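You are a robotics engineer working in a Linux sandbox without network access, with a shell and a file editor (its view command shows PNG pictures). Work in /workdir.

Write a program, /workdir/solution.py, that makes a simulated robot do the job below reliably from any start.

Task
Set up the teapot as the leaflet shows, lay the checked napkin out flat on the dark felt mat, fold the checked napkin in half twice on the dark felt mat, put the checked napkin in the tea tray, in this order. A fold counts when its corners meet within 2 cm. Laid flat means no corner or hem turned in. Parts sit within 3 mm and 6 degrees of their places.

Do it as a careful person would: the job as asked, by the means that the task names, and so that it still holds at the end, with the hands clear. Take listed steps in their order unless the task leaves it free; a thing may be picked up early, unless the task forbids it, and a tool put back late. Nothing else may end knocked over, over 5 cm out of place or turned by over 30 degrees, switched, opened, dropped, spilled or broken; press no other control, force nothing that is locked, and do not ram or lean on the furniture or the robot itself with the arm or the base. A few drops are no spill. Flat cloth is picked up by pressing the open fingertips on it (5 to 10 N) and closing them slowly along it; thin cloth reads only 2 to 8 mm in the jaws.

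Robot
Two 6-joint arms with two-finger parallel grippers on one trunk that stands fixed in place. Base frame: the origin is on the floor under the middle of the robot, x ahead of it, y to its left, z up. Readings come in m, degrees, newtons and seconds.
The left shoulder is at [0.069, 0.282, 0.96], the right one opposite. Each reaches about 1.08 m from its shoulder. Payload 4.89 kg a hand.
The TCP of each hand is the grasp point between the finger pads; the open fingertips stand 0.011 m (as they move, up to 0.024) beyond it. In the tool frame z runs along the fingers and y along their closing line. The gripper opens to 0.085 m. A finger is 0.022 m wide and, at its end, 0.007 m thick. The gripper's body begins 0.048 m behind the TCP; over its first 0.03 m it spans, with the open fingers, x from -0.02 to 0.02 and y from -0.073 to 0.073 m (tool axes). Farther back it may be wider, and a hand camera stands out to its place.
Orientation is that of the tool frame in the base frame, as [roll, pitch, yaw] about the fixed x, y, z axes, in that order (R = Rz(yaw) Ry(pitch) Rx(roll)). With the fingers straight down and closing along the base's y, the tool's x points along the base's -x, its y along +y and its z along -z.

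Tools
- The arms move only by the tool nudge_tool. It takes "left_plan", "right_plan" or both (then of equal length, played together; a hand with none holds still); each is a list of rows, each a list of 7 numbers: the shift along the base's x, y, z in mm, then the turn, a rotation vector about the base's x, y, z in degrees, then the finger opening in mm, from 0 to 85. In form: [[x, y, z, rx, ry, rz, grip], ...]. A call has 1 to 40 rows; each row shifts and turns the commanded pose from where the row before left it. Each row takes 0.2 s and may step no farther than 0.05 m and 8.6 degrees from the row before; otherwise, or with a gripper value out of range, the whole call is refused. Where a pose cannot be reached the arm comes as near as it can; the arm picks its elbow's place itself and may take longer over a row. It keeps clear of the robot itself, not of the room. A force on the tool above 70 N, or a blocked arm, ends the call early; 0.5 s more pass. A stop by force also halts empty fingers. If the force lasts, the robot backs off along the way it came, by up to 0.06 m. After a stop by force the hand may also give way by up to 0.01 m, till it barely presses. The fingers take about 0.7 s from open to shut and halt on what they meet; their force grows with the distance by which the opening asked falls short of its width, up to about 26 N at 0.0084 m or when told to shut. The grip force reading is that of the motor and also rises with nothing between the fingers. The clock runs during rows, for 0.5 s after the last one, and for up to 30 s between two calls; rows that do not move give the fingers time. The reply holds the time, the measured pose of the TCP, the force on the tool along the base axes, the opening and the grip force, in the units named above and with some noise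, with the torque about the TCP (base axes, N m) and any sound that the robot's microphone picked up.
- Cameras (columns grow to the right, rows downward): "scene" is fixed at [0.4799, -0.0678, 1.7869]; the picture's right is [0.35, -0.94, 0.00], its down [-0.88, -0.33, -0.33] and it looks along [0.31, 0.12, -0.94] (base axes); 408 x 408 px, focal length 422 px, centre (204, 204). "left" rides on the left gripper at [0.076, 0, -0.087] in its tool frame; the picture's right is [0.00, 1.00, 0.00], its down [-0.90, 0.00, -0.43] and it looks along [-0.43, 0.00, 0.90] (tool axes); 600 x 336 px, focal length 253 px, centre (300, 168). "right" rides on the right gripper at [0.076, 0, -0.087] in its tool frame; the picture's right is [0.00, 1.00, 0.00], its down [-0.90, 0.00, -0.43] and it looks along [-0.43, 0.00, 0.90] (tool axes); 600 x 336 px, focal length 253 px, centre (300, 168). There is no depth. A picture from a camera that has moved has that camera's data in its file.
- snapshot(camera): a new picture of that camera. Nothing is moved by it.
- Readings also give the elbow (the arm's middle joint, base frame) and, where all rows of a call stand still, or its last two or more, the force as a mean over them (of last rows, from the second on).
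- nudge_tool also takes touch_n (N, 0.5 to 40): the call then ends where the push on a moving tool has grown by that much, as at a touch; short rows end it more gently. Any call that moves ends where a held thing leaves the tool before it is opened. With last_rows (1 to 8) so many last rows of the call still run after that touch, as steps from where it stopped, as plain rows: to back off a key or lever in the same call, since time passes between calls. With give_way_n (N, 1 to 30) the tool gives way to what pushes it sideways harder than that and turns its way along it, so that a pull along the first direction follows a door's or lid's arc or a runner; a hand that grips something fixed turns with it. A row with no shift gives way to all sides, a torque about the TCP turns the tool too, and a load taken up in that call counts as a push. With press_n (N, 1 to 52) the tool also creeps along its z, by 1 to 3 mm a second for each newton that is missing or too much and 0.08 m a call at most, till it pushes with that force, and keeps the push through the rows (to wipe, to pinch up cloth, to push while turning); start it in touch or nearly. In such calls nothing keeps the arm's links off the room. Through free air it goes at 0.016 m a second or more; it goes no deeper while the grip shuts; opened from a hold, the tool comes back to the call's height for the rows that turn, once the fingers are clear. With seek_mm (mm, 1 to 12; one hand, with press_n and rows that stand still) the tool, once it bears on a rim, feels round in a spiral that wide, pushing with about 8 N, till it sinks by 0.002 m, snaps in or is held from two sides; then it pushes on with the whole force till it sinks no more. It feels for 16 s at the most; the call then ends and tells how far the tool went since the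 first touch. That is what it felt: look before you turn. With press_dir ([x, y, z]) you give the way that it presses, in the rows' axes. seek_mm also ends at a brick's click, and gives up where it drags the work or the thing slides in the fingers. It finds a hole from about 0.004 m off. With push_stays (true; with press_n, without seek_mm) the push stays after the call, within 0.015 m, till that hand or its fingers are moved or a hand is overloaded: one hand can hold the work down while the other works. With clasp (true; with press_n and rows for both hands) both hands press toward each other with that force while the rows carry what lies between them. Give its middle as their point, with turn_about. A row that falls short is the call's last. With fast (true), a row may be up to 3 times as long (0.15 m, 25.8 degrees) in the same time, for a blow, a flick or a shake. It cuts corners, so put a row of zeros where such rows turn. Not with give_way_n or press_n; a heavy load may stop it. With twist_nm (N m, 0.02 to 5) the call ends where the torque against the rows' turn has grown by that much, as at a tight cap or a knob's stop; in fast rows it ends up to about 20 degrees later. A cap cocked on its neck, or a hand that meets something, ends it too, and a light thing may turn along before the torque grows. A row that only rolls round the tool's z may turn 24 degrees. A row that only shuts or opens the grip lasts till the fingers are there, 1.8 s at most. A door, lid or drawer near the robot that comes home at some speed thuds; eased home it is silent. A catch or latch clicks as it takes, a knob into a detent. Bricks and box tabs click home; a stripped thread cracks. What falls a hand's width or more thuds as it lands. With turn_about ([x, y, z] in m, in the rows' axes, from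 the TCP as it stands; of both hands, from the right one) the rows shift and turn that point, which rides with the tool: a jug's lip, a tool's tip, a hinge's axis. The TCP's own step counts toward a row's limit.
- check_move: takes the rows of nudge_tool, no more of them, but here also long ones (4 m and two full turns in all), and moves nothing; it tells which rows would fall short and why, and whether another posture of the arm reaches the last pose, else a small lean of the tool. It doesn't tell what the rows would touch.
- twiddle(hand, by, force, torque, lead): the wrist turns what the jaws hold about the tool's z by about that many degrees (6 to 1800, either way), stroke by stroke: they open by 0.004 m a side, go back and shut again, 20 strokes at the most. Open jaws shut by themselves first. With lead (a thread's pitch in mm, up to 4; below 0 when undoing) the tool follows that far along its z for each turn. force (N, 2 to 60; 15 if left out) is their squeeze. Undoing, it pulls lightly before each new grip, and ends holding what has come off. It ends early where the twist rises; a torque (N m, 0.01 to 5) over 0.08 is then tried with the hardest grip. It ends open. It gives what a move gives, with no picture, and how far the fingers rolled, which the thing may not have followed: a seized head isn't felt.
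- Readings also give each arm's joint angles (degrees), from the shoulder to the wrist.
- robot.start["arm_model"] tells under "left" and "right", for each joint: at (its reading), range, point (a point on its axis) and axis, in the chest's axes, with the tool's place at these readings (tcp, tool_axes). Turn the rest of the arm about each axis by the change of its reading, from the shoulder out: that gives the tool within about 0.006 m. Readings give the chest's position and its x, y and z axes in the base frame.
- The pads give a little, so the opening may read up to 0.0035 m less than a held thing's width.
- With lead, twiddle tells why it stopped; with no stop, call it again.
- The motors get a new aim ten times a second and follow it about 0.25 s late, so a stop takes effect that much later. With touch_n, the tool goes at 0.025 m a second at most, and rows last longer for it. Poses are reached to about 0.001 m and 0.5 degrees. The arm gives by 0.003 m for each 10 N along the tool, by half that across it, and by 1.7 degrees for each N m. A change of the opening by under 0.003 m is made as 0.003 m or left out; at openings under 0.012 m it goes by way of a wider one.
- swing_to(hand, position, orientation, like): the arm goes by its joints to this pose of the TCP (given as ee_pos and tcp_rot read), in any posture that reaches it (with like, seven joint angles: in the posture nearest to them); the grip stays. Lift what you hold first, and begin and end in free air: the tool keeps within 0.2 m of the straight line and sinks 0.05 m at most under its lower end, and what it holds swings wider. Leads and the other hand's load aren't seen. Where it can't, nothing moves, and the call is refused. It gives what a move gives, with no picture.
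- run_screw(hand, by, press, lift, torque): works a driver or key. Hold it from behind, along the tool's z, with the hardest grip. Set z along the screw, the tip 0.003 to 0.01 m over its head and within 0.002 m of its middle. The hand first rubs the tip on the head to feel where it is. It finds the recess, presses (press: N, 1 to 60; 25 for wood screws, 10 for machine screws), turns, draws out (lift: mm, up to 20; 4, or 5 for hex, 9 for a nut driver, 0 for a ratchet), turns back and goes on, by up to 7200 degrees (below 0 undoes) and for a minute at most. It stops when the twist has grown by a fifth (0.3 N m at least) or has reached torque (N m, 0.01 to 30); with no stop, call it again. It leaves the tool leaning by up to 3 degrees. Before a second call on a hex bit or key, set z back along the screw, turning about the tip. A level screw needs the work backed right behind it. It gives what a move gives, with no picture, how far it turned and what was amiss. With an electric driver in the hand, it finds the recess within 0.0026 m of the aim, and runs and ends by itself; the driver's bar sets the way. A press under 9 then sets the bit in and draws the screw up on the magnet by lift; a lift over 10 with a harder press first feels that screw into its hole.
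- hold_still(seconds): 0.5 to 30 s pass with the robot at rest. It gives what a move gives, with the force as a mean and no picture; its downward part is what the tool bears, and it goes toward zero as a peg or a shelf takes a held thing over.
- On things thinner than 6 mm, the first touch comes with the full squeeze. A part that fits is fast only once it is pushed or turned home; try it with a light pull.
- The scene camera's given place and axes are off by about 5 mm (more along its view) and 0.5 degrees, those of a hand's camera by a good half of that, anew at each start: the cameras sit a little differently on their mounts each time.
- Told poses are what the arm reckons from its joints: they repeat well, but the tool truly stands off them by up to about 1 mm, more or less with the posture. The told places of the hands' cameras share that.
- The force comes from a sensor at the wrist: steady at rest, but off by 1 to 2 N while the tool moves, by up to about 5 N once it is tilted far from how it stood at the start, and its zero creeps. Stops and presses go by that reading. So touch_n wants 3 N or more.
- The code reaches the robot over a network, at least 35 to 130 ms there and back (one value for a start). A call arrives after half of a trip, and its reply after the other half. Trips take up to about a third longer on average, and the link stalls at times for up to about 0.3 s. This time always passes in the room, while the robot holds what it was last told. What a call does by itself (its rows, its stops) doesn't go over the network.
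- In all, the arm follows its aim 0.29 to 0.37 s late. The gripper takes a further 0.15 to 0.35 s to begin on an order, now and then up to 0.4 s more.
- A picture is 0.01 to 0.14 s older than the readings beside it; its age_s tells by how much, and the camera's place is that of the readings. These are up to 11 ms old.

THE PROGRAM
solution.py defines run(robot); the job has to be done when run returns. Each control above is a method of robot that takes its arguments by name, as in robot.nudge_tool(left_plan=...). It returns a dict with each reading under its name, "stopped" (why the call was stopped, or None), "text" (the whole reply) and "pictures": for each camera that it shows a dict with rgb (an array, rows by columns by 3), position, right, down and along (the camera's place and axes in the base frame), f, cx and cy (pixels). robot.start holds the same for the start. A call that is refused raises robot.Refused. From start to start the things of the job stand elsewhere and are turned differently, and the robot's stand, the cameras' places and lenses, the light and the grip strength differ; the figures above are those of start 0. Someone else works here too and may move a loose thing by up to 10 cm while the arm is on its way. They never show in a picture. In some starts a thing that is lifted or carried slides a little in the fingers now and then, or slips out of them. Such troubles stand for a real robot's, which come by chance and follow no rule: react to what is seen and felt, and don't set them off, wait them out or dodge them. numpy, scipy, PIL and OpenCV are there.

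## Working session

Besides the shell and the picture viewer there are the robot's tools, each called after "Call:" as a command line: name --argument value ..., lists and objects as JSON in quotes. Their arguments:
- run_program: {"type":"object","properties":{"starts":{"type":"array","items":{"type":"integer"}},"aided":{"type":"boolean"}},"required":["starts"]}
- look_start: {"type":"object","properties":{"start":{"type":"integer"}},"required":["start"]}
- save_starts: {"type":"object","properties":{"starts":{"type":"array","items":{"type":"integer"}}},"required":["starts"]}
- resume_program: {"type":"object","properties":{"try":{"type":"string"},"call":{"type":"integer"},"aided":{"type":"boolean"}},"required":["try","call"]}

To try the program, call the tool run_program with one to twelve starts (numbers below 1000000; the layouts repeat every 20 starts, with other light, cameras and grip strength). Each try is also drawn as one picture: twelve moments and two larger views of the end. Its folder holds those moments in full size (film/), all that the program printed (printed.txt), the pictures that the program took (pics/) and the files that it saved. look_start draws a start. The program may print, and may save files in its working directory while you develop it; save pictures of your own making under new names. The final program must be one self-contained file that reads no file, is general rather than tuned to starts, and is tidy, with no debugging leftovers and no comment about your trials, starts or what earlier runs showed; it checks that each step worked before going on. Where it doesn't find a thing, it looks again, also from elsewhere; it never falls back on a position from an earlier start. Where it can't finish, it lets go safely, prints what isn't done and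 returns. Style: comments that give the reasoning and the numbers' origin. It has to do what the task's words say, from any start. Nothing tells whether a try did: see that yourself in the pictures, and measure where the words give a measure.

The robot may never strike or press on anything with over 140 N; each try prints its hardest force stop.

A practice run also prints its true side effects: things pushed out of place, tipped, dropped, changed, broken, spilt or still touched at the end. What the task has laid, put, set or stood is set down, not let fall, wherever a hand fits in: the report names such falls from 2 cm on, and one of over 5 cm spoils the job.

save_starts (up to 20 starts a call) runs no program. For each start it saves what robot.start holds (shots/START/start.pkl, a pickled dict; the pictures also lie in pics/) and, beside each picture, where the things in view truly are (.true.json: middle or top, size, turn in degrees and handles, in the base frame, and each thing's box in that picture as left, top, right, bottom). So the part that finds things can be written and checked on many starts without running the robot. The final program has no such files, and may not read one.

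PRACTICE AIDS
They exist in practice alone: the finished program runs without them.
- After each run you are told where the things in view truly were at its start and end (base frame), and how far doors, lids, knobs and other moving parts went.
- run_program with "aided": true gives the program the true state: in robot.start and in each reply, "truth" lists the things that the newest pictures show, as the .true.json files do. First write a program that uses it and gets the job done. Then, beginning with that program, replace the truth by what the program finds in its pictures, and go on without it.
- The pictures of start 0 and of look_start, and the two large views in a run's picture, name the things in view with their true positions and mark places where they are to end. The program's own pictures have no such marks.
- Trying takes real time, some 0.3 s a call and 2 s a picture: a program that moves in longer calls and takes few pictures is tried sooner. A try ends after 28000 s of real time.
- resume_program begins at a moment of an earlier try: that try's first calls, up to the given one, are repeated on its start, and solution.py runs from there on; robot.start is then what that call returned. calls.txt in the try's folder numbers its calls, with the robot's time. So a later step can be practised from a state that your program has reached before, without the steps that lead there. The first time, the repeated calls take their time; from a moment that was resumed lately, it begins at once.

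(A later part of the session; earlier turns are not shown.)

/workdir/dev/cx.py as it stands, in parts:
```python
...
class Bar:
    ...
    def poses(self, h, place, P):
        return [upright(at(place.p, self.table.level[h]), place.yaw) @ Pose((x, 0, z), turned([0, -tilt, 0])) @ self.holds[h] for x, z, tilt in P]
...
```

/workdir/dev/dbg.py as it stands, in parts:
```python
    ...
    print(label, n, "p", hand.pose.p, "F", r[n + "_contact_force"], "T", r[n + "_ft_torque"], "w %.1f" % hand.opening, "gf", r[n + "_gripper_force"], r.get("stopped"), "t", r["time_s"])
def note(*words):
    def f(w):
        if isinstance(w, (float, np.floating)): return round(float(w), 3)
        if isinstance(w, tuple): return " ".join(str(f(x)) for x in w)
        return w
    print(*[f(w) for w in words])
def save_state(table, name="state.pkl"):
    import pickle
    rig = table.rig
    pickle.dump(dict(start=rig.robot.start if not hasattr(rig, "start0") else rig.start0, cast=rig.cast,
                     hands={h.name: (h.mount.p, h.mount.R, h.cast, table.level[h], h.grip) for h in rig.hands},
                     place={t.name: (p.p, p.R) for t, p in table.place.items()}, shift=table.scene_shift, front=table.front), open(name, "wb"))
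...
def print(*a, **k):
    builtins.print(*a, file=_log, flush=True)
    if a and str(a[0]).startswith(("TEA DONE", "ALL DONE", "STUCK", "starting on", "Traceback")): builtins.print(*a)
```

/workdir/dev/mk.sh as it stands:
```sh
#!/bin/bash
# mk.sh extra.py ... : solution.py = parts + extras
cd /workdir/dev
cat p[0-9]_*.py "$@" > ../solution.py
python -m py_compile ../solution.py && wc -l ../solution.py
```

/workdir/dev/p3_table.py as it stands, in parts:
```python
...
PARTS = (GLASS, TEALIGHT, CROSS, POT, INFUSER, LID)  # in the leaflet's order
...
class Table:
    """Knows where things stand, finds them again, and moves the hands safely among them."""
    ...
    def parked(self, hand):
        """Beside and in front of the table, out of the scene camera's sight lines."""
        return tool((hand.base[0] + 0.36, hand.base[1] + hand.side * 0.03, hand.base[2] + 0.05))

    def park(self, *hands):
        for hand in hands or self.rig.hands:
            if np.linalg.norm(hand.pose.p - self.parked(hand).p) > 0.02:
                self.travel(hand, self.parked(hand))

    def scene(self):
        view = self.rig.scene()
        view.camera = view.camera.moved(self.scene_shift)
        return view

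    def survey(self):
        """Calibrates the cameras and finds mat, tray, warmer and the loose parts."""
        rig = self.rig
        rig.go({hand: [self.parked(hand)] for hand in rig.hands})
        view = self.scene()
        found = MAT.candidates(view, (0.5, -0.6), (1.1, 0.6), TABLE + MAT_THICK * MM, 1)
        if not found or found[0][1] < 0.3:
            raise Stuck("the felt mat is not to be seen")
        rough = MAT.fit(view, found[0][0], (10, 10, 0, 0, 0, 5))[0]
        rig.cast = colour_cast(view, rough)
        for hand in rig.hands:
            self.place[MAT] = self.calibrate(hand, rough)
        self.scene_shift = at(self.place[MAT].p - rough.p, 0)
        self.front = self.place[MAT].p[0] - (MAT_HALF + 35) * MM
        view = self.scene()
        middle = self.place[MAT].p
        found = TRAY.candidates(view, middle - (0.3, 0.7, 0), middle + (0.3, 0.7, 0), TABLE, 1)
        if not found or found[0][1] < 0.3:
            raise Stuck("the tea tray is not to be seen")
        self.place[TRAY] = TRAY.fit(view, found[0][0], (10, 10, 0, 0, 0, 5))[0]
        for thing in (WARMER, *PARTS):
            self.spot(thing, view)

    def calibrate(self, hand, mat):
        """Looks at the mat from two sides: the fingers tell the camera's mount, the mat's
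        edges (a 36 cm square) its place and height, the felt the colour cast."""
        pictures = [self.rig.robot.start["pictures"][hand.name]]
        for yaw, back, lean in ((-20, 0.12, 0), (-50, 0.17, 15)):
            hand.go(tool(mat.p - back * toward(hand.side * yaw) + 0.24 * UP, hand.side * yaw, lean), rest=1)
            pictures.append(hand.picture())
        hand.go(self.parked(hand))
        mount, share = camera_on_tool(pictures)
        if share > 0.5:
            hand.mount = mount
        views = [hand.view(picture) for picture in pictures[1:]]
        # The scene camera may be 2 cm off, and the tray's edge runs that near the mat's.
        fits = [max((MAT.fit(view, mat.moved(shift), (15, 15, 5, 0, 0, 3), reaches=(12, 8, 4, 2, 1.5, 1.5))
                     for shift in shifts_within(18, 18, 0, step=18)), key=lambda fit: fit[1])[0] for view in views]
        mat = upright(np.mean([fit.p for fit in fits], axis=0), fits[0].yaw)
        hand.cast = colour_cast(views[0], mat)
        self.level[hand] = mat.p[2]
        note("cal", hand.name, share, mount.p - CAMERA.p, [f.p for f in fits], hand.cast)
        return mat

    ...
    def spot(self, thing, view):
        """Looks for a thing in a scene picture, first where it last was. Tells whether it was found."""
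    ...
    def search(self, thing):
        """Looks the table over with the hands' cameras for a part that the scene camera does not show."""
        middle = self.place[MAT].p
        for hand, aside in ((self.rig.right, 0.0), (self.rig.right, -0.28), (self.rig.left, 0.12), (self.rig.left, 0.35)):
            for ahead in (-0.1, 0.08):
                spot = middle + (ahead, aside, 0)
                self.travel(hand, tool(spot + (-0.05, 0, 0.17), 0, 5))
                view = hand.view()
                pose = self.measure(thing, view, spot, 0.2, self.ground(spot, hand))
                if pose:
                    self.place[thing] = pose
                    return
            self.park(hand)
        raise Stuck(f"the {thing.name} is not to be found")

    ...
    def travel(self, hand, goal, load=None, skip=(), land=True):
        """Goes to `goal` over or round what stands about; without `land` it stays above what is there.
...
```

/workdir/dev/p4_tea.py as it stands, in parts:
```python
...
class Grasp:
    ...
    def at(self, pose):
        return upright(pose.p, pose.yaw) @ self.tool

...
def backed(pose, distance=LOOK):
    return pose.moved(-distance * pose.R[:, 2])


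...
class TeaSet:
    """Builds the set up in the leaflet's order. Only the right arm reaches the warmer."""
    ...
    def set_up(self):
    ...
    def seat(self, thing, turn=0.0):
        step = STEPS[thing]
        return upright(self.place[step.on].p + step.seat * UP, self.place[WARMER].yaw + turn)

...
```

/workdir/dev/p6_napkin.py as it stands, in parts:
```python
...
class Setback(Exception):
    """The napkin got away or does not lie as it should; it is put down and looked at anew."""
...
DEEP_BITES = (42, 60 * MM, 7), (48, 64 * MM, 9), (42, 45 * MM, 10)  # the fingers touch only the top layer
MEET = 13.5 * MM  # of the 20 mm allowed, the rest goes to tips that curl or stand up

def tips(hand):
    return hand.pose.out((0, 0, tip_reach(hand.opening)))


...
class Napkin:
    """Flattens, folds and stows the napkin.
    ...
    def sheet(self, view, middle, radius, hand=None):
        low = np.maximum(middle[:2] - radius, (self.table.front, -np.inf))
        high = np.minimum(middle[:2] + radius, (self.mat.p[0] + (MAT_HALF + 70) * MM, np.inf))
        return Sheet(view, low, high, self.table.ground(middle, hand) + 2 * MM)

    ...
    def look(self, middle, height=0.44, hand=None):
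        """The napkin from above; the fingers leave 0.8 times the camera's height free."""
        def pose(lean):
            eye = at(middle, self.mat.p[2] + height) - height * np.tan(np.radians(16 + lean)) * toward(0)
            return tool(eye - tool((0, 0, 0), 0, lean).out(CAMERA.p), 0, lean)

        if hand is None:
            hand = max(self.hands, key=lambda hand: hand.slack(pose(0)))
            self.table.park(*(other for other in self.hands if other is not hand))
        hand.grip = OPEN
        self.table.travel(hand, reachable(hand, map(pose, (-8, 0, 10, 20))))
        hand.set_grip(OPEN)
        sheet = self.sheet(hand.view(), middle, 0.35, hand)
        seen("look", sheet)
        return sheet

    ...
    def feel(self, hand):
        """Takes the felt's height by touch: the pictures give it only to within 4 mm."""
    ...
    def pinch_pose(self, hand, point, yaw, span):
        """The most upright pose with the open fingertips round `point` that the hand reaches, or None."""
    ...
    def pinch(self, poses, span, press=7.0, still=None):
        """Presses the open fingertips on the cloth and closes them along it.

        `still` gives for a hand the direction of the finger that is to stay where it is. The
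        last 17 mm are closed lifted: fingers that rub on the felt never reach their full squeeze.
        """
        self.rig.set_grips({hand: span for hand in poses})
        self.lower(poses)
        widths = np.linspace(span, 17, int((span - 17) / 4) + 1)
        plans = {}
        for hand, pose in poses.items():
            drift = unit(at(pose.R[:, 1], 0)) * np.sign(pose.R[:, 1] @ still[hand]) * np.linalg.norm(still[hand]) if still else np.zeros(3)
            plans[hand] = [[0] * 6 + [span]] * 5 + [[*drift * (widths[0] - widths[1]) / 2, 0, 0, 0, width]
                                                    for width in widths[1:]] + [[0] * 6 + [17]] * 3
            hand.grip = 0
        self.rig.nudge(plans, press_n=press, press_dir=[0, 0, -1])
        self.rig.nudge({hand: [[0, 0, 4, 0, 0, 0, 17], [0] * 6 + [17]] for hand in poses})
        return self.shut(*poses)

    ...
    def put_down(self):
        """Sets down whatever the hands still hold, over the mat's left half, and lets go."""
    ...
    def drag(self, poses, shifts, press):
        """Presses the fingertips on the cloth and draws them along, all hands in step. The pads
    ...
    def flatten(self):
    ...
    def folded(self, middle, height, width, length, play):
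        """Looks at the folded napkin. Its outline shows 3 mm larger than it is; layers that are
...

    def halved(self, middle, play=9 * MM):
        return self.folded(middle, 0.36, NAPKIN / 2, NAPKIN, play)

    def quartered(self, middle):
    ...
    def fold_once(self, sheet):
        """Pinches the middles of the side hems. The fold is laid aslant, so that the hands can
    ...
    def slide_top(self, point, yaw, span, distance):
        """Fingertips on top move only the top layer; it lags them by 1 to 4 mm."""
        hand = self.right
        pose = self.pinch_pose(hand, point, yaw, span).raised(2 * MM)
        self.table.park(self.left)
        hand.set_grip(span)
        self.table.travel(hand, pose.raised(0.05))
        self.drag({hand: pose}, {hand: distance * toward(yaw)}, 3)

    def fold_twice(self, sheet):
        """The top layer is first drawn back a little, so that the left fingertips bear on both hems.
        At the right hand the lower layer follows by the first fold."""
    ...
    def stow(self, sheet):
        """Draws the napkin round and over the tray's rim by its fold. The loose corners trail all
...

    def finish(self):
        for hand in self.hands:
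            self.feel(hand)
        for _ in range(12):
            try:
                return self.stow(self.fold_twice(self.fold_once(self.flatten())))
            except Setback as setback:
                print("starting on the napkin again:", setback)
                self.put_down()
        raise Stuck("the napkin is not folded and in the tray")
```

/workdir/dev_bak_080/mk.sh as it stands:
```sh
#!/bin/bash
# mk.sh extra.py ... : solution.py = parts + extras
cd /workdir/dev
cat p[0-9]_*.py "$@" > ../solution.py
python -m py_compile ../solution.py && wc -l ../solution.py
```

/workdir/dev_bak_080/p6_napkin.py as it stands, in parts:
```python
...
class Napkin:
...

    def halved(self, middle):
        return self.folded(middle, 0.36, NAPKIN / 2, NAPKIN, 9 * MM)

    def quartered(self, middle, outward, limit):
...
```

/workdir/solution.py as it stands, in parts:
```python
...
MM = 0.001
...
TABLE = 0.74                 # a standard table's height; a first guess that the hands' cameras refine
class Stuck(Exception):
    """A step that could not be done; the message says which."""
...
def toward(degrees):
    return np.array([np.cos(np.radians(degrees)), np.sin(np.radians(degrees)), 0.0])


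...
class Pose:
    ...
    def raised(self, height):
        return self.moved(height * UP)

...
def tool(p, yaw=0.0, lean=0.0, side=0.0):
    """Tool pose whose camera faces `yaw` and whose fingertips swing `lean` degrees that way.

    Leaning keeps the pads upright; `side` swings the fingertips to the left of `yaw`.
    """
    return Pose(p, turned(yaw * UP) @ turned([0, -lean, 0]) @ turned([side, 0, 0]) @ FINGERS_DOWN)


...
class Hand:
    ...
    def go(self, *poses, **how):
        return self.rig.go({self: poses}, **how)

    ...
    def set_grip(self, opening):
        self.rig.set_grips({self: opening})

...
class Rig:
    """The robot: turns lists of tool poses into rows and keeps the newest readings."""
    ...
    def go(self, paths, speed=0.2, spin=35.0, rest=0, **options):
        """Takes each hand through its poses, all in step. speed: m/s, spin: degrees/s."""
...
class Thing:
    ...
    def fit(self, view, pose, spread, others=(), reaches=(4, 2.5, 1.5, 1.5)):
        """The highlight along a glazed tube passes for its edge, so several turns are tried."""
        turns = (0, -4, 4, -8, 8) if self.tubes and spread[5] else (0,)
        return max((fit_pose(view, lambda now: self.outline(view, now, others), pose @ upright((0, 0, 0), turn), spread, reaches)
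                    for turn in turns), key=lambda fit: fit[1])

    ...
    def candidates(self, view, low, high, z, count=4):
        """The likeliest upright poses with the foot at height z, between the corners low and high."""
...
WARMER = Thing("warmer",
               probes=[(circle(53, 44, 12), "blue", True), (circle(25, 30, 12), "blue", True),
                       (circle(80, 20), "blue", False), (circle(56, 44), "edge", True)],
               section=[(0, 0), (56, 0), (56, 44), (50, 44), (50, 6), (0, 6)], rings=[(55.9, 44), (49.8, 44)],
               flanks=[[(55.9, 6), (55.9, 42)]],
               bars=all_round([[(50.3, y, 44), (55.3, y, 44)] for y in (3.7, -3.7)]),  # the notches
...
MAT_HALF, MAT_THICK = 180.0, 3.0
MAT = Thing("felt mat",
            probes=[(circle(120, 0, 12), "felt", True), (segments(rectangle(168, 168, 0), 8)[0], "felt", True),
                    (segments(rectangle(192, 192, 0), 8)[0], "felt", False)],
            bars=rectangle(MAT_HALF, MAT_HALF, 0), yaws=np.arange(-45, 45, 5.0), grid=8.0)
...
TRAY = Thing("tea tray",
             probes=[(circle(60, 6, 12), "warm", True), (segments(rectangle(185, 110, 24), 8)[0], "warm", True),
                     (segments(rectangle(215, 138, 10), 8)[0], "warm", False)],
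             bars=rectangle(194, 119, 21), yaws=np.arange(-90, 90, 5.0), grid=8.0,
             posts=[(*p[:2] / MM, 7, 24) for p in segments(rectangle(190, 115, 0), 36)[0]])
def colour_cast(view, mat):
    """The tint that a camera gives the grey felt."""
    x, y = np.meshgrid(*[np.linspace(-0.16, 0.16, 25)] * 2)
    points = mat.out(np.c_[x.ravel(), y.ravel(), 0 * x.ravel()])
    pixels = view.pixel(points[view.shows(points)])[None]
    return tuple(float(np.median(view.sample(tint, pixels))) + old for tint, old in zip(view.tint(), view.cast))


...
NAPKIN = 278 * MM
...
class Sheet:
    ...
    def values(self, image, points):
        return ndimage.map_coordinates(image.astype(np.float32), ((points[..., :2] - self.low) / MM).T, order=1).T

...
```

```bash
cd /workdir/dev; cat p4_tea.py
```

```text
# ---------------------------------------------------------------- setting up the teapot

class Step:
    """One panel of the leaflet. Lengths in mm.

    on, seat: what the part goes on and how far above that its foot ends; entry: how far above
    the seat it first meets an edge; width: what the jaws read on it; tips: how far above its
    foot the lowest corner of the fingertips goes; lean: the most that the tool may lean at the
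    seat; turns: the turns against the warmer that are right, if it is not round.
    """

    def __init__(self, on, seat, entry, width, tips, lean, turns=None):
        self.on, self.seat, self.entry, self.width = on, seat * MM, entry * MM, width
        self.tips, self.lean, self.turns = tips * MM, lean, turns


STEPS = {GLASS: Step(WARMER, seat=6, entry=3, width=46.8, tips=4.5, lean=20),
         TEALIGHT: Step(GLASS, seat=3, entry=10, width=38, tips=8, lean=20),
         CROSS: Step(WARMER, seat=35.5, entry=8.5, width=4, tips=3, lean=25, turns=(0, 90, 180, 270)),
         POT: Step(WARMER, seat=49.5, entry=0.5, width=6.5, tips=70.5, lean=15, turns=(-90,)),
         INFUSER: Step(POT, seat=25.5, entry=50.5, width=55, tips=49.5, lean=25),
         LID: Step(INFUSER, seat=53, entry=7, width=17, tips=16.5, lean=25)}
PLAY = 16.0        # the jaws open this much wider than the part, mm
LOOK = 55 * MM     # a picture from this far back shows the whole part clear of the fingers
CARRY = 10 * MM    # how high things are carried where the way is free


class Grasp:
    """A way to take a part: the tool's pose in the part's frame."""

    def __init__(self, thing, pose, yaw, lean, side=0):
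        step = STEPS[thing]
        self.thing, self.yaw, self.lean, self.side = thing, yaw, lean, side
        point = (step.tips + 11 * MM * abs(np.sin(np.radians(lean))) * (thing is not POT)) * UP
        if thing is CROSS:  # by one arm, clear of the two that cross it
            point = point - 22 * MM * toward(yaw) * (-1 if lean < 0 else 1)
        if thing is POT:  # the belly is wider than the jaws, so by the rim, one finger inside
            point = point + 26.3 * MM * side * toward(yaw + 90)
        level = upright(pose.p, pose.yaw)
        self.tool = level.inverse() @ tips_at(pose.p + point, step.width, yaw, lean)

    def at(self, pose):
        return upright(pose.p, pose.yaw) @ self.tool

    def again(self, pose, planned):
        """The same grasp on the part as it was measured from close by."""
        turn = wrap(pose.yaw - planned.yaw, 90) if self.thing is CROSS else 0
        return Grasp(self.thing, pose, self.yaw + turn, self.lean, self.side)


def backed(pose, distance=LOOK):
    return pose.moved(-distance * pose.R[:, 2])


def about(pose):
    """The pose and those near it where a part may have caught on an edge."""
    return [pose.moved(shift) for shift in shifts_within(4.5, 4.5, 9, step=1.5) if shift[2] > -4 * MM]


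def outline_points(thing):
    """Points round a thing's foot, for carrying it clear of others."""
    return np.concatenate([circle(r / MM, 0, 12 if r > 15 * MM else 4) + (x, y, 0) for x, y, r, _ in thing.posts])


class TeaSet:
    """Builds the set up in the leaflet's order. Only the right arm reaches the warmer."""

    def __init__(self, table):
        self.table, self.rig, self.place = table, table.rig, table.place
        self.seated = [WARMER]

    def set_up(self):
        self.measure_warmer()
        for thing in PARTS:
            for _ in range(10):  # a part takes one move, or up to three with relays; the rest are second tries
                if self.move(*self.approach(thing)):
                    self.seated.append(thing)
                    break
            else:
                raise Stuck(f"the {thing.name} is not in its place")
        self.table.park()

    def overlook(self, point, aside=0):
        """The right hand's picture of what lies under `point`, from the robot's side."""
        hand = self.rig.right
        yaw = heading(point - hand.base) + aside
        hand.set_grip(OPEN)
        self.table.travel(hand, reachable(hand, (backed(tips_at(point - 0.02 * toward(yaw), OPEN, yaw, lean), 0.04)
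                                                 for lean in (10, 15, 20, 25))))
        return hand.view()

    def measure_warmer(self):
        if WARMER not in self.place:
            raise Stuck("the warmer is not to be seen")
        rough = self.place[WARMER]
        for aside in (0, 25, -25):
            view = self.overlook(rough.p + 0.05 * UP, aside)
            found = self.table.measure(WARMER, view, rough.p, 0.03)
            if found:
                # The notches, found by trying them all round, say how the cross and the spout lie.
                points, tangents = segments(WARMER.bars, 3)
                turns = [upright(found.p, yaw) for yaw in np.arange(-45, 45, 1.0)]
                scores = [view.edge_strength(*view.normals(turn.out(points)[None], tangents @ turn.R.T), 0.7).mean()
                          for turn in turns]
                self.place[WARMER] = WARMER.fit(view, turns[int(np.argmax(scores))], (2, 2, 2, 0, 0, 1), reaches=(2, 1.5, 1.5))[0]
                note("warmer", self.place[WARMER].p, self.place[WARMER].yaw, np.sort(scores)[[-1, -8]])
                return
        raise Stuck("the warmer is not to be made out")

    def seat(self, thing, turn=0.0):
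        step = STEPS[thing]
        return upright(self.place[step.on].p + step.seat * UP, self.place[WARMER].yaw + turn)

    def sits(self, thing, pose):
        """Within 2 mm and 4 degrees, which leaves 1 mm and 2 degrees for the error of measuring; the
        pot has to be nearer, as the parts that go into it may still push it a little.
        Heights are measured less well, but a part that has caught on an edge stands 3 mm higher or more."""
        seat, turns = self.seat(thing), STEPS[thing].turns
        askew = min(abs(wrap(pose.yaw - seat.yaw - turn)) for turn in turns) if turns else 0
        note("sits", thing.name, (pose.p - seat.p) / MM, askew, pose.tilt)
        return apart(pose.p, seat.p) < (1.5 if thing is POT else 2) * MM and -4 * MM < pose.p[2] - seat.p[2] < 2.5 * MM \
            and max(askew, pose.tilt) < 4

    # -- planning

    def grasps(self, thing, hand, without=None):
        """The grasps that this hand reaches with room to spare, the best first."""
        pose = self.place[thing]
        step, azimuth = STEPS[thing], heading(pose.p - hand.base)
        yaws = wrap(pose.yaw + np.arange(0, 360, 90)) if thing is CROSS else wrap(azimuth + np.arange(-150, 151, 15))
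        points = gripper_points(step.width + PLAY)
        skip = [thing, without] + [other for other in self.seated if other is not WARMER or thing not in (GLASS, TEALIGHT)]
        posts, ground = self.table.posts(skip), self.table.ground(pose.p, hand)
        found = []
        for yaw, lean, side in itertools.product(yaws, range(0, 41, 5), (1, -1) if thing is POT else (0,)):
            # Leaning only serves the reach, so it is always away from the robot.
            lean *= 1 if abs(wrap(yaw - azimuth)) <= 90 else -1
            grasp = Grasp(thing, pose, yaw, lean, side)
            goal = grasp.at(pose)
            if hand.reaches(goal, goal.raised(0.02), backed(goal)) and abs(lean) <= (30 if thing is POT else 40):
                room = min(self.table.clearance(tool_pose.out(points), posts) for tool_pose in (goal, backed(goal, LOOK / 2)))
                if room > 3 * MM and goal.out(points[-27:])[:, 2].min() > ground + 10 * MM:
                    found.append((abs(lean) / 10 + abs(wrap(yaw - azimuth)) / 60 + 3 * ramp(room, 20 * MM, 0), grasp))
        return [grasp for _, grasp in sorted(found, key=lambda pair: pair[0])]

    def way_in(self, grasp):
        """The part's pose in its seat with which the right arm gets it there in this grasp, or None."""
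        hand, thing = self.rig.right, grasp.thing
        step = STEPS[thing]
        if abs(grasp.lean) > step.lean:
            return None
        turns = step.turns
        if turns is None:
            ahead = heading(self.seat(thing).p - hand.base) - yaw_and_swing(grasp.tool)[0] - self.place[WARMER].yaw
            turns = [ahead] if grasp.lean >= 0 else [ahead + 150, ahead - 150]
        for turn in turns:
            goal = grasp.at(self.seat(thing, turn))
            if hand.reaches(goal, goal.raised(step.entry + 0.01), goal.raised(0.035), spare=8 * MM):
                return self.seat(thing, turn)
        return None

    def relay(self, thing, wanted):
        """(hand, grasp, place): the shortest move of a part to a free place on the mat that `wanted` likes."""
        pose, posts, points = self.place[thing], self.table.posts([thing]), gripper_points(STEPS[thing].width + PLAY)
        options = [(hand, grasp) for hand in self.rig.hands for grasp in self.grasps(thing, hand)[:4]]
        steps = np.arange(-0.12, 0.121, 0.02)
        spots = [self.place[MAT].out((x, y, 0)) for x in steps for y in steps]
        for spot in sorted(spots, key=lambda spot: apart(spot, pose.p)) if options else ():
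            for turn in (0, 45, -45) if thing is POT else (0,):
                goal = upright(spot, pose.yaw + turn)
                if self.table.clearance(goal.out(outline_points(thing)), posts) < 20 * MM or not wanted(goal):
                    continue
                for hand, grasp in sorted(options, key=lambda option: abs(option[1].lean)):
                    goal = upright(at(spot, self.table.level[hand]), goal.yaw)
                    held = grasp.at(goal)
                    if hand.reaches(held, backed(held)) and self.table.clearance(held.out(points), posts) > 10 * MM:
                        return hand, grasp, goal
        return None

    def plan(self, thing):
        """The next move for this part: into its seat, else nearer, else a neighbour out of the way."""
        pose, right = self.place[thing], self.rig.right
        for grasp in self.grasps(thing, right):
            seat = self.way_in(grasp)
            if seat:
                return right, grasp, seat
        move = self.relay(thing, lambda goal: apart(goal.p, right.base) < 0.87 and apart(goal.p, pose.p) > 0.03)
        others = [other for other in PARTS if other is not thing and other in self.place and other not in self.seated]
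        for other in sorted(others, key=lambda other: apart(self.place[other].p, pose.p))[:2]:
            if move:
                break
            points = gripper_points(STEPS[thing].width + PLAY)
            needs = [grasp.at(pose).out(points) for hand in self.rig.hands for grasp in self.grasps(thing, hand, other)[:6]]
            move = self.relay(other, lambda goal: any(self.table.clearance(need, other.posts_at(goal)) > 15 * MM
                                                      for need in needs))
        if not move:
            raise Stuck(f"no hand gets at the {thing.name}")
        return move

    # -- doing

    def find_loose(self):
        """Finds the parts that are still to go in anew: someone may have moved them."""
        self.table.park()
        view = self.table.scene()
        for thing in PARTS:
            if thing not in self.seated and not self.on_warmer(thing) and not self.table.spot(thing, view):
                self.place.pop(thing, None)

    def on_warmer(self, thing):
        return thing in self.place and apart(self.place[thing].p, self.place[WARMER].p) < 0.04

    def approach(self, thing):
        """Plans the next move and brings the hand to where it sees the part lie as planned."""
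        for attempt in range(8):
            if not self.on_warmer(thing) and (attempt == 0 or thing not in self.place):
                self.find_loose()
            if thing not in self.place:
                self.table.search(thing)
            hand, grasp, goal = self.plan(thing)
            part, planned = grasp.thing, self.place[grasp.thing]
            self.table.park(*(other for other in self.rig.hands if other is not hand))
            hand.set_grip(STEPS[part].width + PLAY)
            self.table.travel(hand, backed(grasp.at(planned)))
            view = hand.view()
            if self.on_warmer(part):
                pose = self.table.refit(part, view, about(planned))
            else:
                pose = self.table.measure(part, view, planned.p, 0.025, self.table.ground(planned.p, hand))
            if pose is None:
                del self.place[part]
                self.place.pop(thing, None)
                continue
            self.place[part] = pose
            turn = wrap(pose.yaw - planned.yaw, 90 if part is CROSS else 360) * part.turns
            if apart(pose.p, planned.p) < 10 * MM and abs(turn) < 10:
                return hand, grasp.again(pose, planned), goal
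        raise Stuck(f"the {thing.name} is not to be found")

    def holds(self, hand, thing):
        """The pads give by up to 3.5 mm; empty jaws go on to 9 mm under the width, or shut."""
        width = STEPS[thing].width
        return max(width - 5, 1.5) < hand.opening < width + 4

    def let_go(self, hand, thing):
        hand.set_grip(STEPS[thing].width + 12)
        hand.go(backed(hand.pose, 0.02), speed=0.05)
        hand.go(backed(hand.pose, LOOK - 0.02), speed=0.1, rest=1)

    def in_hand(self, view, thing, held):
        """The part's pose in the tool frame; it shifts as the jaws close, and may slide or swing later.
        The jaws hide so much of the cross that it looks the same swung by 20 degrees. The pot
        hangs by one side of its rim, so it can also sag sideways."""
        swings = (0,) if thing is CROSS else (0, -5, 5, -10, 10, -15, 15, -20, 20)
        sags = (0, -3, 3, -6, 6, -9, 9) if thing is POT else (0,)
        grip = Pose((0, 0, tip_reach(view.opening) - 4 * MM))
        pose = self.table.refit(thing, view, [view.gripper @ grip @ Pose(shift, turned((sag, swing, 0))) @ grip.inverse() @ held
                                              for sag in sags for swing in swings for shift in shifts_within(9, 0, 9, step=1.5)])
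        return held if pose is None else view.gripper.inverse() @ pose

    def follow(self, view, thing, pose):
        """The warmer and the pot stand loose. Measures the upper one anew, past the part that is
        held at `pose`, and lets what sits on it shift along."""
        base = POT if POT in self.seated else WARMER
        old, spread = self.place[base], (2, 2, 0, 0, 0, 2 * (CROSS not in self.seated))  # the cross hides the notches
        others = [(other, self.place[other]) for other in self.seated if other is not base] + [(thing, pose)]
        poses = [upright(old.p + shift, old.yaw + turn * spread[5])
                 for turn in (0, -2, 2, -4, 4) for shift in shifts_within(15, 15, 0, step=1.5)]
        new, share = base.seek(view, poses, spread, others)
        if share < 0.55:
            for far, _ in base.candidates(view, old.p - 0.12, old.p + 0.12, old.p[2], 1):
                new, share = base.seek(view, [near.moved(far.p - old.p) for near in poses], spread, others)
        note("follow", base.name, (new.p - old.p) / MM, new.yaw - old.yaw, share)
        noise = (2 if thing is LID else 0.8) * MM  # the infuser's rim blurs the pot's
        if share > 0.55 and (apart(new.p, old.p) > noise or abs(wrap(new.yaw - old.yaw)) > 0.6):
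            for other in self.seated[self.seated.index(base):]:
                self.place[other] = new @ upright(old.p, old.yaw).inverse() @ self.place[other]

    def move(self, hand, grasp, goal):
        """Takes a part and puts it at `goal`. Tells whether it then sits in its seat."""
        thing, step = grasp.thing, STEPS[grasp.thing]
        into_seat = apart(goal.p, self.place[WARMER].p) < 0.02
        start = grasp.at(self.place[thing])
        hand.go(backed(start, 0.02), speed=0.1)
        hand.settle(backed(start, 0.02), within=0.5 * MM)
        if not hand.go(start, touch_n=5):
            hand.set_grip(step.width - 9)  # 9 mm short gives the full squeeze
        note("take", thing.name, hand.name, grasp.yaw, grasp.lean, hand.opening, self.rig.reading["stopped"])
        if not self.holds(hand, thing):
            self.let_go(hand, thing)
            return False

        # A steep grip on the pot's rim does not last, so on the mat the pot only skims the felt.
        lift = 3 * MM if thing is POT and not into_seat else CARRY
        hand.go(start.raised(lift), speed=0.04, rest=1)
        held = self.in_hand(hand.view(), thing, grasp.tool.inverse())
        over = grasp.at(goal).raised(lift)
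        self.table.travel(hand, over, held.out(outline_points(thing)), skip=[thing], land=not into_seat)
        if self.holds(hand, thing):
            if into_seat:
                held = self.insert(hand, thing, held, goal.yaw - self.place[WARMER].yaw)
            else:
                hand.go(over.raised(-lift - 3 * MM), speed=0.01, touch_n=4)
        arrived = self.holds(hand, thing)
        last = hand.pose @ held
        self.let_go(hand, thing)
        if arrived and not into_seat:
            self.place[thing] = upright(last.p, last.yaw)
            return False
        pose = self.on_seat(hand, thing, upright(last.p, last.yaw) if arrived else goal) if apart(last.p, goal.p) < 0.03 else None
        if pose is None:
            del self.place[thing]
            return False
        self.place[thing] = pose
        return into_seat and self.sits(thing, pose)

    def on_seat(self, hand, thing, near):
        """Measures a part that has just been let go at about this pose; None if it is not there."""
        if thing is POT:  # end on, as the hand sees it, spout and handle look much alike
            return self.table.measure(thing, self.overlook(near.p + 0.085 * UP), near.p, 0.03)
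        view = hand.view()
        return self.table.refit(thing, view, about(near)) or self.table.measure(thing, view, near.p, 0.03)

    def insert(self, hand, thing, held, turn):
        """Lowers the held part into its seat; where it meets an edge it tries a little to each side.
        Returns the part's pose in the tool frame."""
        step, gaps = STEPS[thing], {}
        for aside in (0, 0), (0, 0), (1.2, 0), (-1.2, 0), (0, 1.2), (0, -1.2), None:
            view = hand.view()
            held = self.in_hand(view, thing, held)
            self.follow(view, thing, view.gripper @ held)
            seat = self.seat(thing, turn).moved(at(aside or min(gaps, key=gaps.get), 0) * MM)
            if thing is POT:  # let go, it ends 0.7 mm nearer to the robot than it hung
                seat = seat.moved(0.7 * MM * unit(at(seat.p - hand.base, 0)))
            # A part that has swung in the jaws is held level as far as the arm reaches; its seat does the rest.
            swing = turn_of(hand.pose.R @ held.R @ upright(seat.p, (hand.pose @ held).yaw).R.T)
            goals = [Pose(seat.p, turned(share * swing) @ seat.R) @ held.inverse() for share in (0, 0.25, 0.5, 0.75, 1)]
            goal = max(goals, key=lambda goal: min(hand.slack(goal), hand.slack(goal.raised(step.entry)), 4 * MM))
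            above = goal.raised(step.entry + 4 * MM)
            hand.go(above.raised(max(0, hand.pose.p[2] - above.p[2])), above, speed=0.04)
            hand.settle(above)
            hand.go(goal.raised(-3 * MM), speed=0.01, touch_n=4)
            gaps[aside] = hand.pose.p[2] - goal.p[2]
            note("insert", thing.name, "gap", gaps[aside] / MM, "tilt", (hand.pose @ held).tilt, "slack", hand.slack(above))
            # Heights are known to about 2 mm. The pot has no edge to meet.
            if gaps[aside] < np.clip(step.entry / 2, 2 * MM, 4.3 * MM) or thing is POT or not aside or not self.holds(hand, thing):
                return held
            hand.go(above, speed=0.03, rest=1)
```

```bash
cd /workdir/dev; cat p2_things.py | head -120
```

```text
# ---------------------------------------------------------------- the things and how to find them
# Sizes are in mm, measured in calibrated close-ups. A thing's frame has its origin in the
# middle of its foot and z up; the pot's x runs toward its handle.

def circle(radius, z, count=24):
    angle = np.arange(count) * 2 * np.pi / count
    return np.c_[radius * np.cos(angle), radius * np.sin(angle), np.full(count, z)] * MM


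def rectangle(half_x, half_y, z):
    corners = np.array([(half_x, half_y, z), (-half_x, half_y, z), (-half_x, -half_y, z), (half_x, -half_y, z)])
    return np.stack([corners, np.roll(corners, -1, axis=0)], 1) * MM


def resampled(line, step):
    line = np.array(line, float)
    run = np.r_[0, np.cumsum(np.linalg.norm(np.diff(line, axis=0), axis=1))]
    return np.stack([np.interp(np.arange(step / 2, run[-1], step), run, column) for column in line.T], 1)


def curve(corners):
    """A smooth (r, z) line through the corners, in steps of 0.05 mm."""
    r, z = np.array(corners, float).T
    heights = np.arange(z[0], z[-1], 0.05)
    return np.c_[CubicSpline(z, r)(heights), heights]


class Thing:
    """The shape and colours of something rigid.

    section: its cut through the axis as (r, z) corners; rings: circular edges (r, z);
    flanks: curved sides as (r, z) lines from the bottom up; tubes: (x, z, radius) lines;
    bars: straight edges; probes: (points, colour, wanted) for the rough search;
    posts: (x, y, radius, top) cylinders that enclose it, for clearance checks.
    """

    def __init__(self, name, probes, posts=(), section=None, rings=(), flanks=(), tubes=(), bars=None,
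                 yaws=(0.0,), grid=3.0):
        self.name, self.probes, self.rings, self.bars, self.yaws = name, probes, rings, bars, yaws
        self.grid, self.posts = grid * MM, np.array(posts).reshape(-1, 4) * MM
        self.flanks = [curve(flank) * MM for flank in flanks]
        self.tubes = [resampled(tube, 3.5) * MM for tube in tubes]
        self.solid = np.zeros((200, 140), np.uint8)  # half-millimetre cells, z by r
        if section is not None:
            cv2.fillPoly(self.solid, [np.round(np.array(section) * 2).astype(np.int32)], 1)
            self.solid = cv2.erode(self.solid, np.ones((3, 3)))
        self.turns = len(yaws) > 1

    def posts_at(self, pose):
        feet = pose.out(self.posts[:, :3] * (1, 1, 0))
        return np.c_[feet[:, :2], self.posts[:, 2], feet[:, 2] + self.posts[:, 3]]

    def blocks(self, points, eye):
        """Which points this thing hides from the eye, all in its own frame."""
        way = points[:, None] + unit(eye - points)[:, None] * np.arange(2, 120, 1.5)[:, None] * MM
        r, z = np.hypot(way[..., 0], way[..., 1]) * 2 / MM, way[..., 2] * 2 / MM
        inside = (z >= 0) & (self.solid[np.clip(z, 0, 199).astype(int), np.minimum(r, 139).astype(int)] > 0)
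        for tube in self.tubes:
            for x, height, radius in tube[::2]:
                inside |= np.linalg.norm(way - (x, 0, height), axis=-1) < radius - 1 * MM
        return inside.any(1)

    def edges(self, eye):
        """Points and tangents of the edges and silhouettes that face the eye, in its own frame."""
        found = [] if self.bars is None else [segments(self.bars, int(np.clip(apart(*self.bars[0]) / (4 * MM), 4, 40)))]
        for radius, z in self.rings:
            points = circle(radius, z, 48)
            found.append((points, unit(np.cross(UP, points))))
        for flank in self.flanks:
            dr, dz = unit(np.gradient(flank, axis=0)).T
            cosine = (flank[:, 0] + dr * (eye[2] - flank[:, 1]) / np.maximum(dz, 1e-3)) / apart(eye, (0, 0))
            real = np.abs(cosine) < 1
            for side in (1, -1) if real.any() else ():
                angle = np.radians(heading(eye)) + side * np.arccos(cosine[real])
                out = np.c_[np.cos(angle), np.sin(angle), 0 * angle]
                points = out * flank[real, :1] + UP * flank[real, 1:]
                tangents = unit(np.cross(out * dz[real, None] - UP * dr[real, None], eye - points))
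                run = np.r_[0, np.cumsum(np.linalg.norm(np.diff(points, axis=0), axis=1))]
                spaced = np.unique(run // (3 * MM), return_index=True)[1]
                found.append((points[spaced], tangents[spaced]))
        for tube in self.tubes:
            middle = np.c_[tube[:, 0], 0 * tube[:, 0], tube[:, 1]]
            along = unit(np.gradient(middle, axis=0))
            found += [(middle + side * tube[:, 2:] * unit(np.cross(along, eye - middle)), along) for side in (1, -1)]
        points, tangents = map(np.concatenate, zip(*found))
        seen = ~self.blocks(points, eye)
        return points[seen], tangents[seen]

    def outline(self, view, pose, others):
        """The edges that show in a picture; `others` are (thing, pose) pairs that may hide some."""
        points, tangents = self.edges(pose.into(view.camera.p))
        seen = view.shows(pose.out(points))
        for thing, place in others:
            seen &= ~thing.blocks(place.into(pose.out(points)), place.into(view.camera.p))
        return points[seen], tangents[seen]

    def fit(self, view, pose, spread, others=(), reaches=(4, 2.5, 1.5, 1.5)):
        """The highlight along a glazed tube passes for its edge, so several turns are tried."""
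        turns = (0, -4, 4, -8, 8) if self.tubes and spread[5] else (0,)
        return max((fit_pose(view, lambda now: self.outline(view, now, others), pose @ upright((0, 0, 0), turn), spread, reaches)
                    for turn in turns), key=lambda fit: fit[1])

    def seek(self, view, poses, spread, others=()):
        """Fits from the first of the poses and, if that leaves doubt, from those others that
        have the most edges under them. Returns the best pose and its share, as fit_pose does."""
        best, best_share = self.fit(view, poses[0], spread, others)
        points, tangents = self.outline(view, poses[0], others)
        if best_share < 0.85 and len(points):
            spots, along = np.array([(pose.out(points), tangents @ pose.R.T) for pose in poses]).swapaxes(0, 1)
            for index in np.argsort(-view.edge_strength(*view.normals(spots, along), 1.0).mean(1))[:24:4]:
                pose, share = self.fit(view, poses[index], spread, others)
                if share > best_share + 0.06:
                    best, best_share = pose, share
        return best, best_share

    def likeness(self, view, places, R):
        """0 to 1 for each of the places: how well the colours there fit this thing."""
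        score = np.ones(len(places))
```

```bash
cd /workdir/dev; sed -n 120,232p p2_things.py
```

```text
        score = np.ones(len(places))
        for points, colour, wanted in self.probes:
            alive = np.flatnonzero(score > 0.08)
            score[score <= 0.08] = 0
            if len(alive):
                spots = places[alive, None] + points @ R.T
                if colour == "edge":
                    pixels, normals = view.normals(spots, np.cross(UP, points) @ R.T / MM / 25)
                    share = ramp(view.edge_strength(pixels, normals, 1.0).mean(1), 0.0, 0.6)
                else:
                    share = view.sample(view.colour(colour), view.pixel(spots)).mean(1)
                score[alive] *= share if wanted else 1 - share
        return score

    def candidates(self, view, low, high, z, count=4):
        """The likeliest upright poses with the foot at height z, between the corners low and high."""
        x, y = np.meshgrid(np.arange(low[0], high[0], self.grid), np.arange(low[1], high[1], self.grid))
        places = np.c_[x.ravel(), y.ravel(), np.full(x.size, z)]
        first, colour, _ = self.probes[0]  # the first probe does not depend on the turn: a quick sieve
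        places = places[view.sample(view.colour(colour), view.pixel(places[:, None] + first)).mean(1) > 0.3]
        scores = np.array([self.likeness(view, places, turned(yaw * UP)) for yaw in self.yaws])
        found = []
        while len(found) < count and scores.size and scores.max() > 0:
            turn, place = np.unravel_index(scores.argmax(), scores.shape)
            found.append((upright(places[place], self.yaws[turn]), scores.max()))
            scores[:, np.linalg.norm(places - places[place], axis=1) < 15 * MM] = 0
        return found


def all_round(points):
    """The points and their copies at each quarter turn."""
    return np.concatenate([np.array(points) @ turned(yaw * UP).T for yaw in (0, 90, 180, 270)]) * MM


def spokes(radii, z, beside=0.0):
    """Points along the four arms of the cross, or that far beside them."""
    return all_round([(r, side * beside, z) for r in radii for side in ((1, -1) if beside else (0,))])


def line_points(*points):
    return np.array(points, float) * MM


WARMER = Thing("warmer",
               probes=[(circle(53, 44, 12), "blue", True), (circle(25, 30, 12), "blue", True),
                       (circle(80, 20), "blue", False), (circle(56, 44), "edge", True)],
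               section=[(0, 0), (56, 0), (56, 44), (50, 44), (50, 6), (0, 6)], rings=[(55.9, 44), (49.8, 44)],
               flanks=[[(55.9, 6), (55.9, 42)]],
               bars=all_round([[(50.3, y, 44), (55.3, y, 44)] for y in (3.7, -3.7)]),  # the notches
               posts=[(*circle(53, 0, 48)[k, :2] / MM, 4, 44) for k in range(48)])
GLASS = Thing("tealight glass",
              probes=[(circle(14, 11, 8), "warm", True), (circle(21, 12, 16), "warm", True),
                      (circle(40, 6, 8)[::2], "white", False), (circle(23.4, 12), "edge", True)],
              section=[(0, 0), (22, 0), (23.4, 2), (23.4, 13), (20.5, 13), (20.5, 3), (0, 3)],
              rings=[(23.4, 13), (20.5, 13), (23.4, 2.2), (20.5, 2.6)], flanks=[[(23.4, 2), (23.4, 13)]],
              posts=[(0, 0, 23.5, 13)])
TEALIGHT = Thing("tealight",
                 probes=[(circle(7, 16, 6), "white", True), (circle(15, 16, 12), "white", True),
                         (circle(27, 16, 16), "white", False), (circle(19, 16), "edge", True)],
                 section=[(0, 0), (19, 0), (19, 16), (0, 16)], rings=[(19, 16), (19, 0.5)],
                 flanks=[[(19, 1), (19, 15)]], posts=[(0, 0, 19, 16)])
CROSS = Thing("warmer cross",
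              probes=[(circle(1, 14, 3), "line", True), (spokes((12, 20, 28), 14), "line", True),
                      (spokes((38, 46, 55), 14), "line", True), (spokes((22, 45), 14, 12), "line", False),
                      (spokes((72,), 14), "line", False)],
              bars=all_round([*([(6, y, 14), (59, y, 14)] for y in (2, -2)), [(60, -1, 14), (60, 1, 14)]]),
              posts=[(*p[:2] / MM, 5, 14) for p in spokes(range(0, 57, 8), 0)], yaws=np.arange(0, 90, 4.0), grid=2.0)
POT_SIDE = [(31.5, 2.4), (42.5, 8.4), (46.5, 16.4), (49.3, 27.4), (48.4, 38.4), (45.4, 50.4), (37.3, 62.4)]
POT = Thing("teapot",
            probes=[(circle(38, 62, 12), "blue", True), (circle(14, 76, 8), "blue", False),
                    (circle(25, 76), "edge", True), (circle(110, 40, 12), "blue", False),
                    (line_points((58, 0, 60), (66, 0, 60), (74, 0, 58), (80, 0, 45)), "blue", True),
                    (line_points((-60, 0, 32), (-68, 0, 42), (-75, 0, 56), (-81, 0, 66)), "blue", True),
                    (line_points((68, 16, 60), (68, -16, 60), (-72, 18, 48), (-72, -18, 48)), "blue", False)],
            section=[(0, 0), *POT_SIDE, (30, 69), (28, 76), (25, 76), (25, 68), (45, 40), (40, 8), (0, 4)],
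            rings=[(25, 76)], flanks=[POT_SIDE],
            tubes=[[(46, 58.2, 5.6), (66.8, 60.3, 5.6), (74.7, 56.6, 5.6), (78.4, 50.6, 5.6), (79.4, 35.9, 5.6),
                    (74.8, 26.5, 5.6), (69.8, 24, 5.6), (52, 20.9, 5.6)],
                   [(-53.4, 26.8, 9.1), (-66.2, 34.6, 7.8), (-69.5, 40.4, 7.2), (-73.7, 57.1, 5.8), (-83.8, 69.7, 4.9)]],
            posts=[(0, 0, 50, 50), (0, 0, 44, 62), (0, 0, 32, 76), (55, 0, 7, 65), (67, 0, 7, 65), (79, 0, 7, 62),
                   (-58, 0, 10, 42), (-70, 0, 8, 60), (-81, 0, 7, 75)], yaws=np.arange(0, 360, 6.0))
INFUSER = Thing("tea infuser",
                probes=[(circle(24.5, 60, 12), "grey", True), (circle(12, 60, 8), "grey", True),
                        (circle(24.5, 60), "line", True), (circle(27.5, 60), "edge", True),
                        (circle(21.7, 60), "edge", True), (circle(38, 60, 12), "blue", False)],
                section=[(0, 0), (21, 0), (23.8, 3), (23.8, 50), (27.5, 50.5), (27.5, 60), (21.7, 60), (21.7, 4), (0, 4)],
                rings=[(27.5, 60.2), (21.7, 60.2), (27.5, 50.5), (23.8, 3)], flanks=[[(23.8, 4), (23.8, 48)]],
                posts=[(0, 0, 27.5, 60)], grid=2.0)
LID = Thing("teapot lid",
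            probes=[(circle(10, 20, 6), "blue", True), (circle(22, 12, 12), "blue", True),
                    (circle(38, 10, 16), "blue", False), (circle(28, 10), "edge", True)],
            section=[(0, 0), (20, 0), (20, 6), (28, 7), (28, 10.3), (6.5, 16), (8.5, 28), (7, 33), (0, 33)],
            rings=[(28, 10.3)], flanks=[[(6.6, 17), (8.6, 27), (8.2, 31)]], posts=[(0, 0, 28, 14), (0, 0, 9, 33)])

MAT_HALF, MAT_THICK = 180.0, 3.0
MAT = Thing("felt mat",
            probes=[(circle(120, 0, 12), "felt", True), (segments(rectangle(168, 168, 0), 8)[0], "felt", True),
                    (segments(rectangle(192, 192, 0), 8)[0], "felt", False)],
            bars=rectangle(MAT_HALF, MAT_HALF, 0), yaws=np.arange(-45, 45, 5.0), grid=8.0)
TRAY_FLOOR, TRAY_INSIDE = 6.0, np.array([186.0, 111.0])
TRAY = Thing("tea tray",
             probes=[(circle(60, 6, 12), "warm", True), (segments(rectangle(185, 110, 24), 8)[0], "warm", True),
                     (segments(rectangle(215, 138, 10), 8)[0], "warm", False)],
             bars=rectangle(194, 119, 21), yaws=np.arange(-90, 90, 5.0), grid=8.0,
             posts=[(*p[:2] / MM, 7, 24) for p in segments(rectangle(190, 115, 0), 36)[0]])


def colour_cast(view, mat):
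    """The tint that a camera gives the grey felt."""
    x, y = np.meshgrid(*[np.linspace(-0.16, 0.16, 25)] * 2)
    points = mat.out(np.c_[x.ravel(), y.ravel(), 0 * x.ravel()])
    pixels = view.pixel(points[view.shows(points)])[None]
    return tuple(float(np.median(view.sample(tint, pixels))) + old for tint, old in zip(view.tint(), view.cast))
```

```bash
cd /workdir/dev; python - <<'EOF'
s = open('p3_table.py').read()
a = s.index('    def survey(self):'); b = s.index('    def calibrate(self')
s = s[:a] + '''    def overviews(self):
        """Pictures of the whole table: the scene camera's, then the hands' from high up."""
        yield self.scene()
        for hand in self.rig.right, self.rig.left:
            hand.go(tool((self.parked(hand).p[0] + 0.15, hand.base[1] / 2, TABLE + 0.4), 0, 40), rest=1)
            view = hand.view()
            hand.go(self.parked(hand))
            yield view

    def fixture(self, thing, low, high, z):
        """Finds the mat or the tray between the corners low and high."""
        for view in self.overviews():
            for pose, score in thing.candidates(view, low, high, z, 1):
                if score > 0.3:
                    return thing.fit(view, pose, (10, 10, 0, 0, 0, 5))[0]
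        raise Stuck(f"the {thing.name} is not to be seen")

    def survey(self):
        """Calibrates the cameras and finds mat, tray, warmer and the loose parts."""
        rig = self.rig
        rig.go({hand: [self.parked(hand)] for hand in rig.hands})
        rough = self.fixture(MAT, (0.5, -0.6), (1.1, 0.6), TABLE + MAT_THICK * MM)
        rig.cast = colour_cast(self.scene(), rough)
        for hand in rig.hands:
            self.place[MAT] = self.calibrate(hand, rough)
        middle = self.place[MAT].p
        self.scene_shift = at(middle - rough.p, 0)
        self.front = middle[0] - (MAT_HALF + 35) * MM
        self.place[TRAY] = self.fixture(TRAY, middle - (0.3, 0.7, 0), middle + (0.3, 0.7, 0), TABLE)
        view = self.scene()
        for thing in (WARMER, *PARTS):
            self.spot(thing, view)

''' + s[b:]
s = s.replace('''def note(*words):
    print(*words)


''', '')
s = s.replace('for a part that the scene camera', 'for a thing that the scene camera')
open('p3_table.py','w').write(s)

s = open('p4_tea.py').read()
s = s.replace('''            raise Stuck("the warmer is not to be seen")
''', '''            self.table.search(WARMER)
''')
open('p4_tea.py','w').write(s)

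s = open('p6_napkin.py').read()
s = s.replace('''        for hand, pose in poses.items():
            self.table.travel(hand, pose.raised(0.1))
''', '''        if not all(poses.values()):
            self.stubborn = True
            raise Setback("a hem lies out of reach")
        for hand, pose in poses.items():
            self.table.travel(hand, pose.raised(0.1))
''')
s = s.replace('''        pose = self.pinch_pose(hand, point, yaw, span).raised(2 * MM)
        self.table.park(self.left)
        hand.set_grip(span)
        self.table.travel(hand, pose.raised(0.05))
        self.drag({hand: pose}, {hand: distance * toward(yaw)}, 3)
''', '''        pose = self.pinch_pose(hand, point, yaw, span)
        if pose is None:
            raise Setback("the fold lies out of reach")
        self.table.park(self.left)
        hand.set_grip(span)
        self.table.travel(hand, pose.raised(0.05))
        self.drag({hand: pose.raised(2 * MM)}, {hand: distance * toward(yaw)}, 3)
''')
s = s.replace('''    def halved(self, middle, play=9 * MM):
        return self.folded(middle, 0.36, NAPKIN / 2, NAPKIN, play)
''', '''    def halved(self, middle):
        return self.folded(middle, 0.36, NAPKIN / 2, NAPKIN, 9 * MM)
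''')
a = s.index('    def finish(self):')
s = s[:a] + '''    def finish(self):
        for hand in self.hands:
            self.feel(hand)
        give_up = self.rig.reading["time_s"] + PATIENCE
        while self.rig.reading["time_s"] < give_up:
            try:
                return self.stow(self.fold_twice(self.fold_once(self.flatten())))
            except Setback as setback:
                print("starting on the napkin again:", setback)
                self.put_down()
        raise Stuck("no attempt at the napkin came out right")
'''
s = s.replace('''MEET = 13.5 * MM''', '''PATIENCE = 1650  # s; a whole attempt takes about 400, so five are begun
MEET = 13.5 * MM''')
open('p6_napkin.py','w').write(s)
EOF
cat > p7_run.py <<'EOF'


# ---------------------------------------------------------------- the job

def let_go_safely(table):
    """Lowers what a hand still holds until it is borne, opens the jaws and takes the hands away."""
    for hand in table.rig.hands:
        if hand.opening > hand.grip + 1:  # the jaws stand on something
            hand.go(hand.pose.raised(min(TABLE + 0.01 - tips(hand)[2], 0)), speed=0.025, touch_n=4)
            hand.set_grip(hand.opening + 12)
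            hand.go(backed(hand.pose, 0.06), speed=0.05)
    if MAT in table.place:
        table.park()


def run(robot):
    table = Table(Rig(robot))
    to_do = ["set up the teapot", "lay the napkin flat, fold it twice and put it in the tray"]
    try:
        table.survey()
        TeaSet(table).set_up()
        to_do.pop(0)
        Napkin(table).finish()
        table.park()
    except Exception as trouble:  # a refused call too: the hands must not stay as they are
        print(f"Not done: {'; '.join(to_do)} ({trouble})")
        let_go_safely(table)
EOF
cat > e8.py <<'EOF'
class TimeUp(BaseException): pass
_nudge = Rig.nudge
LIMIT = 1250
def _limited(self, plans, **o):
    if self.reading["time_s"] > LIMIT: raise TimeUp()
    return _nudge(self, plans, **o)
Rig.nudge = _limited
_finish = Napkin.finish
def _fin(self):
    save_state(self.table)
    print("TEA DONE", self.rig.reading["time_s"])
    _finish(self)
    print("ALL DONE", self.rig.reading["time_s"])
Napkin.finish = _fin
_safe = let_go_safely
def let_go_safely(table):
    import traceback
    print(traceback.format_exc()); _safe(table)
_run = run
def run(robot):
    try: _run(robot)
    except TimeUp: print("STUCK TimeUp()")
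EOF
cat > final.py <<'EOF'
"""Builds the final solution.py: the parts without their debugging lines."""
import glob, re, sys
text = open('/workdir/dev/head.txt').read() + ''.join(open(f).read() for f in sorted(glob.glob('/workdir/dev/p[0-9]_*.py')))
text = re.sub(r'        for hand, path in paths.items\(\):\n            if not hand.reaches\(\*path, spare=0\):\n.*"REACH".*\n', '', text)
text = re.sub(r'(?m)^ *(note|seen|snap)\(.*\n', '', text)
text = text.replace('''        sheet = self.sheet(hand.view(), middle, 0.35, hand)
        return sheet
''', '''        return self.sheet(hand.view(), middle, 0.35, hand)
''')
out = sys.argv[1] if len(sys.argv) > 1 else '/workdir/solution.py'
open(out, 'w').write(text)
compile(text, out, 'exec')
print(len(text.splitlines()), 'lines')
EOF
cat > head.txt <<'EOF'
"""Sets up the teapot on its warmer, then lays out, folds and stows the checked napkin.

The rigid parts are found by fitting their known outlines to the pictures, and each is measured
again in the hand and in its seat. The napkin is opened by its corners, laid over the table's
edge, stroked flat, folded twice by pinching and draping, and drawn into the tray. It is looked at
after each of these steps; where one has gone wrong, the napkin is begun anew as it lies.

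Lengths are in m and angles in degrees, unless a comment says otherwise; openings are in mm.
"""
EOF
python final.py /tmp/final.py; python -m pyflakes /tmp/final.py 2>&1 | head; ./mk.sh dbg.py e8.py
```

```text
2132 lines
python3.13: No module named pyflakes
2275 ../solution.py
```

```bash
cd /workdir/dev; sed -i 's/TABLE + 0.4), 0, 40), rest=1)/TABLE + 0.4), 0, 25), rest=1)/' p3_table.py; ./mk.sh dbg.py e8.py
```

```text
2275 ../solution.py
```

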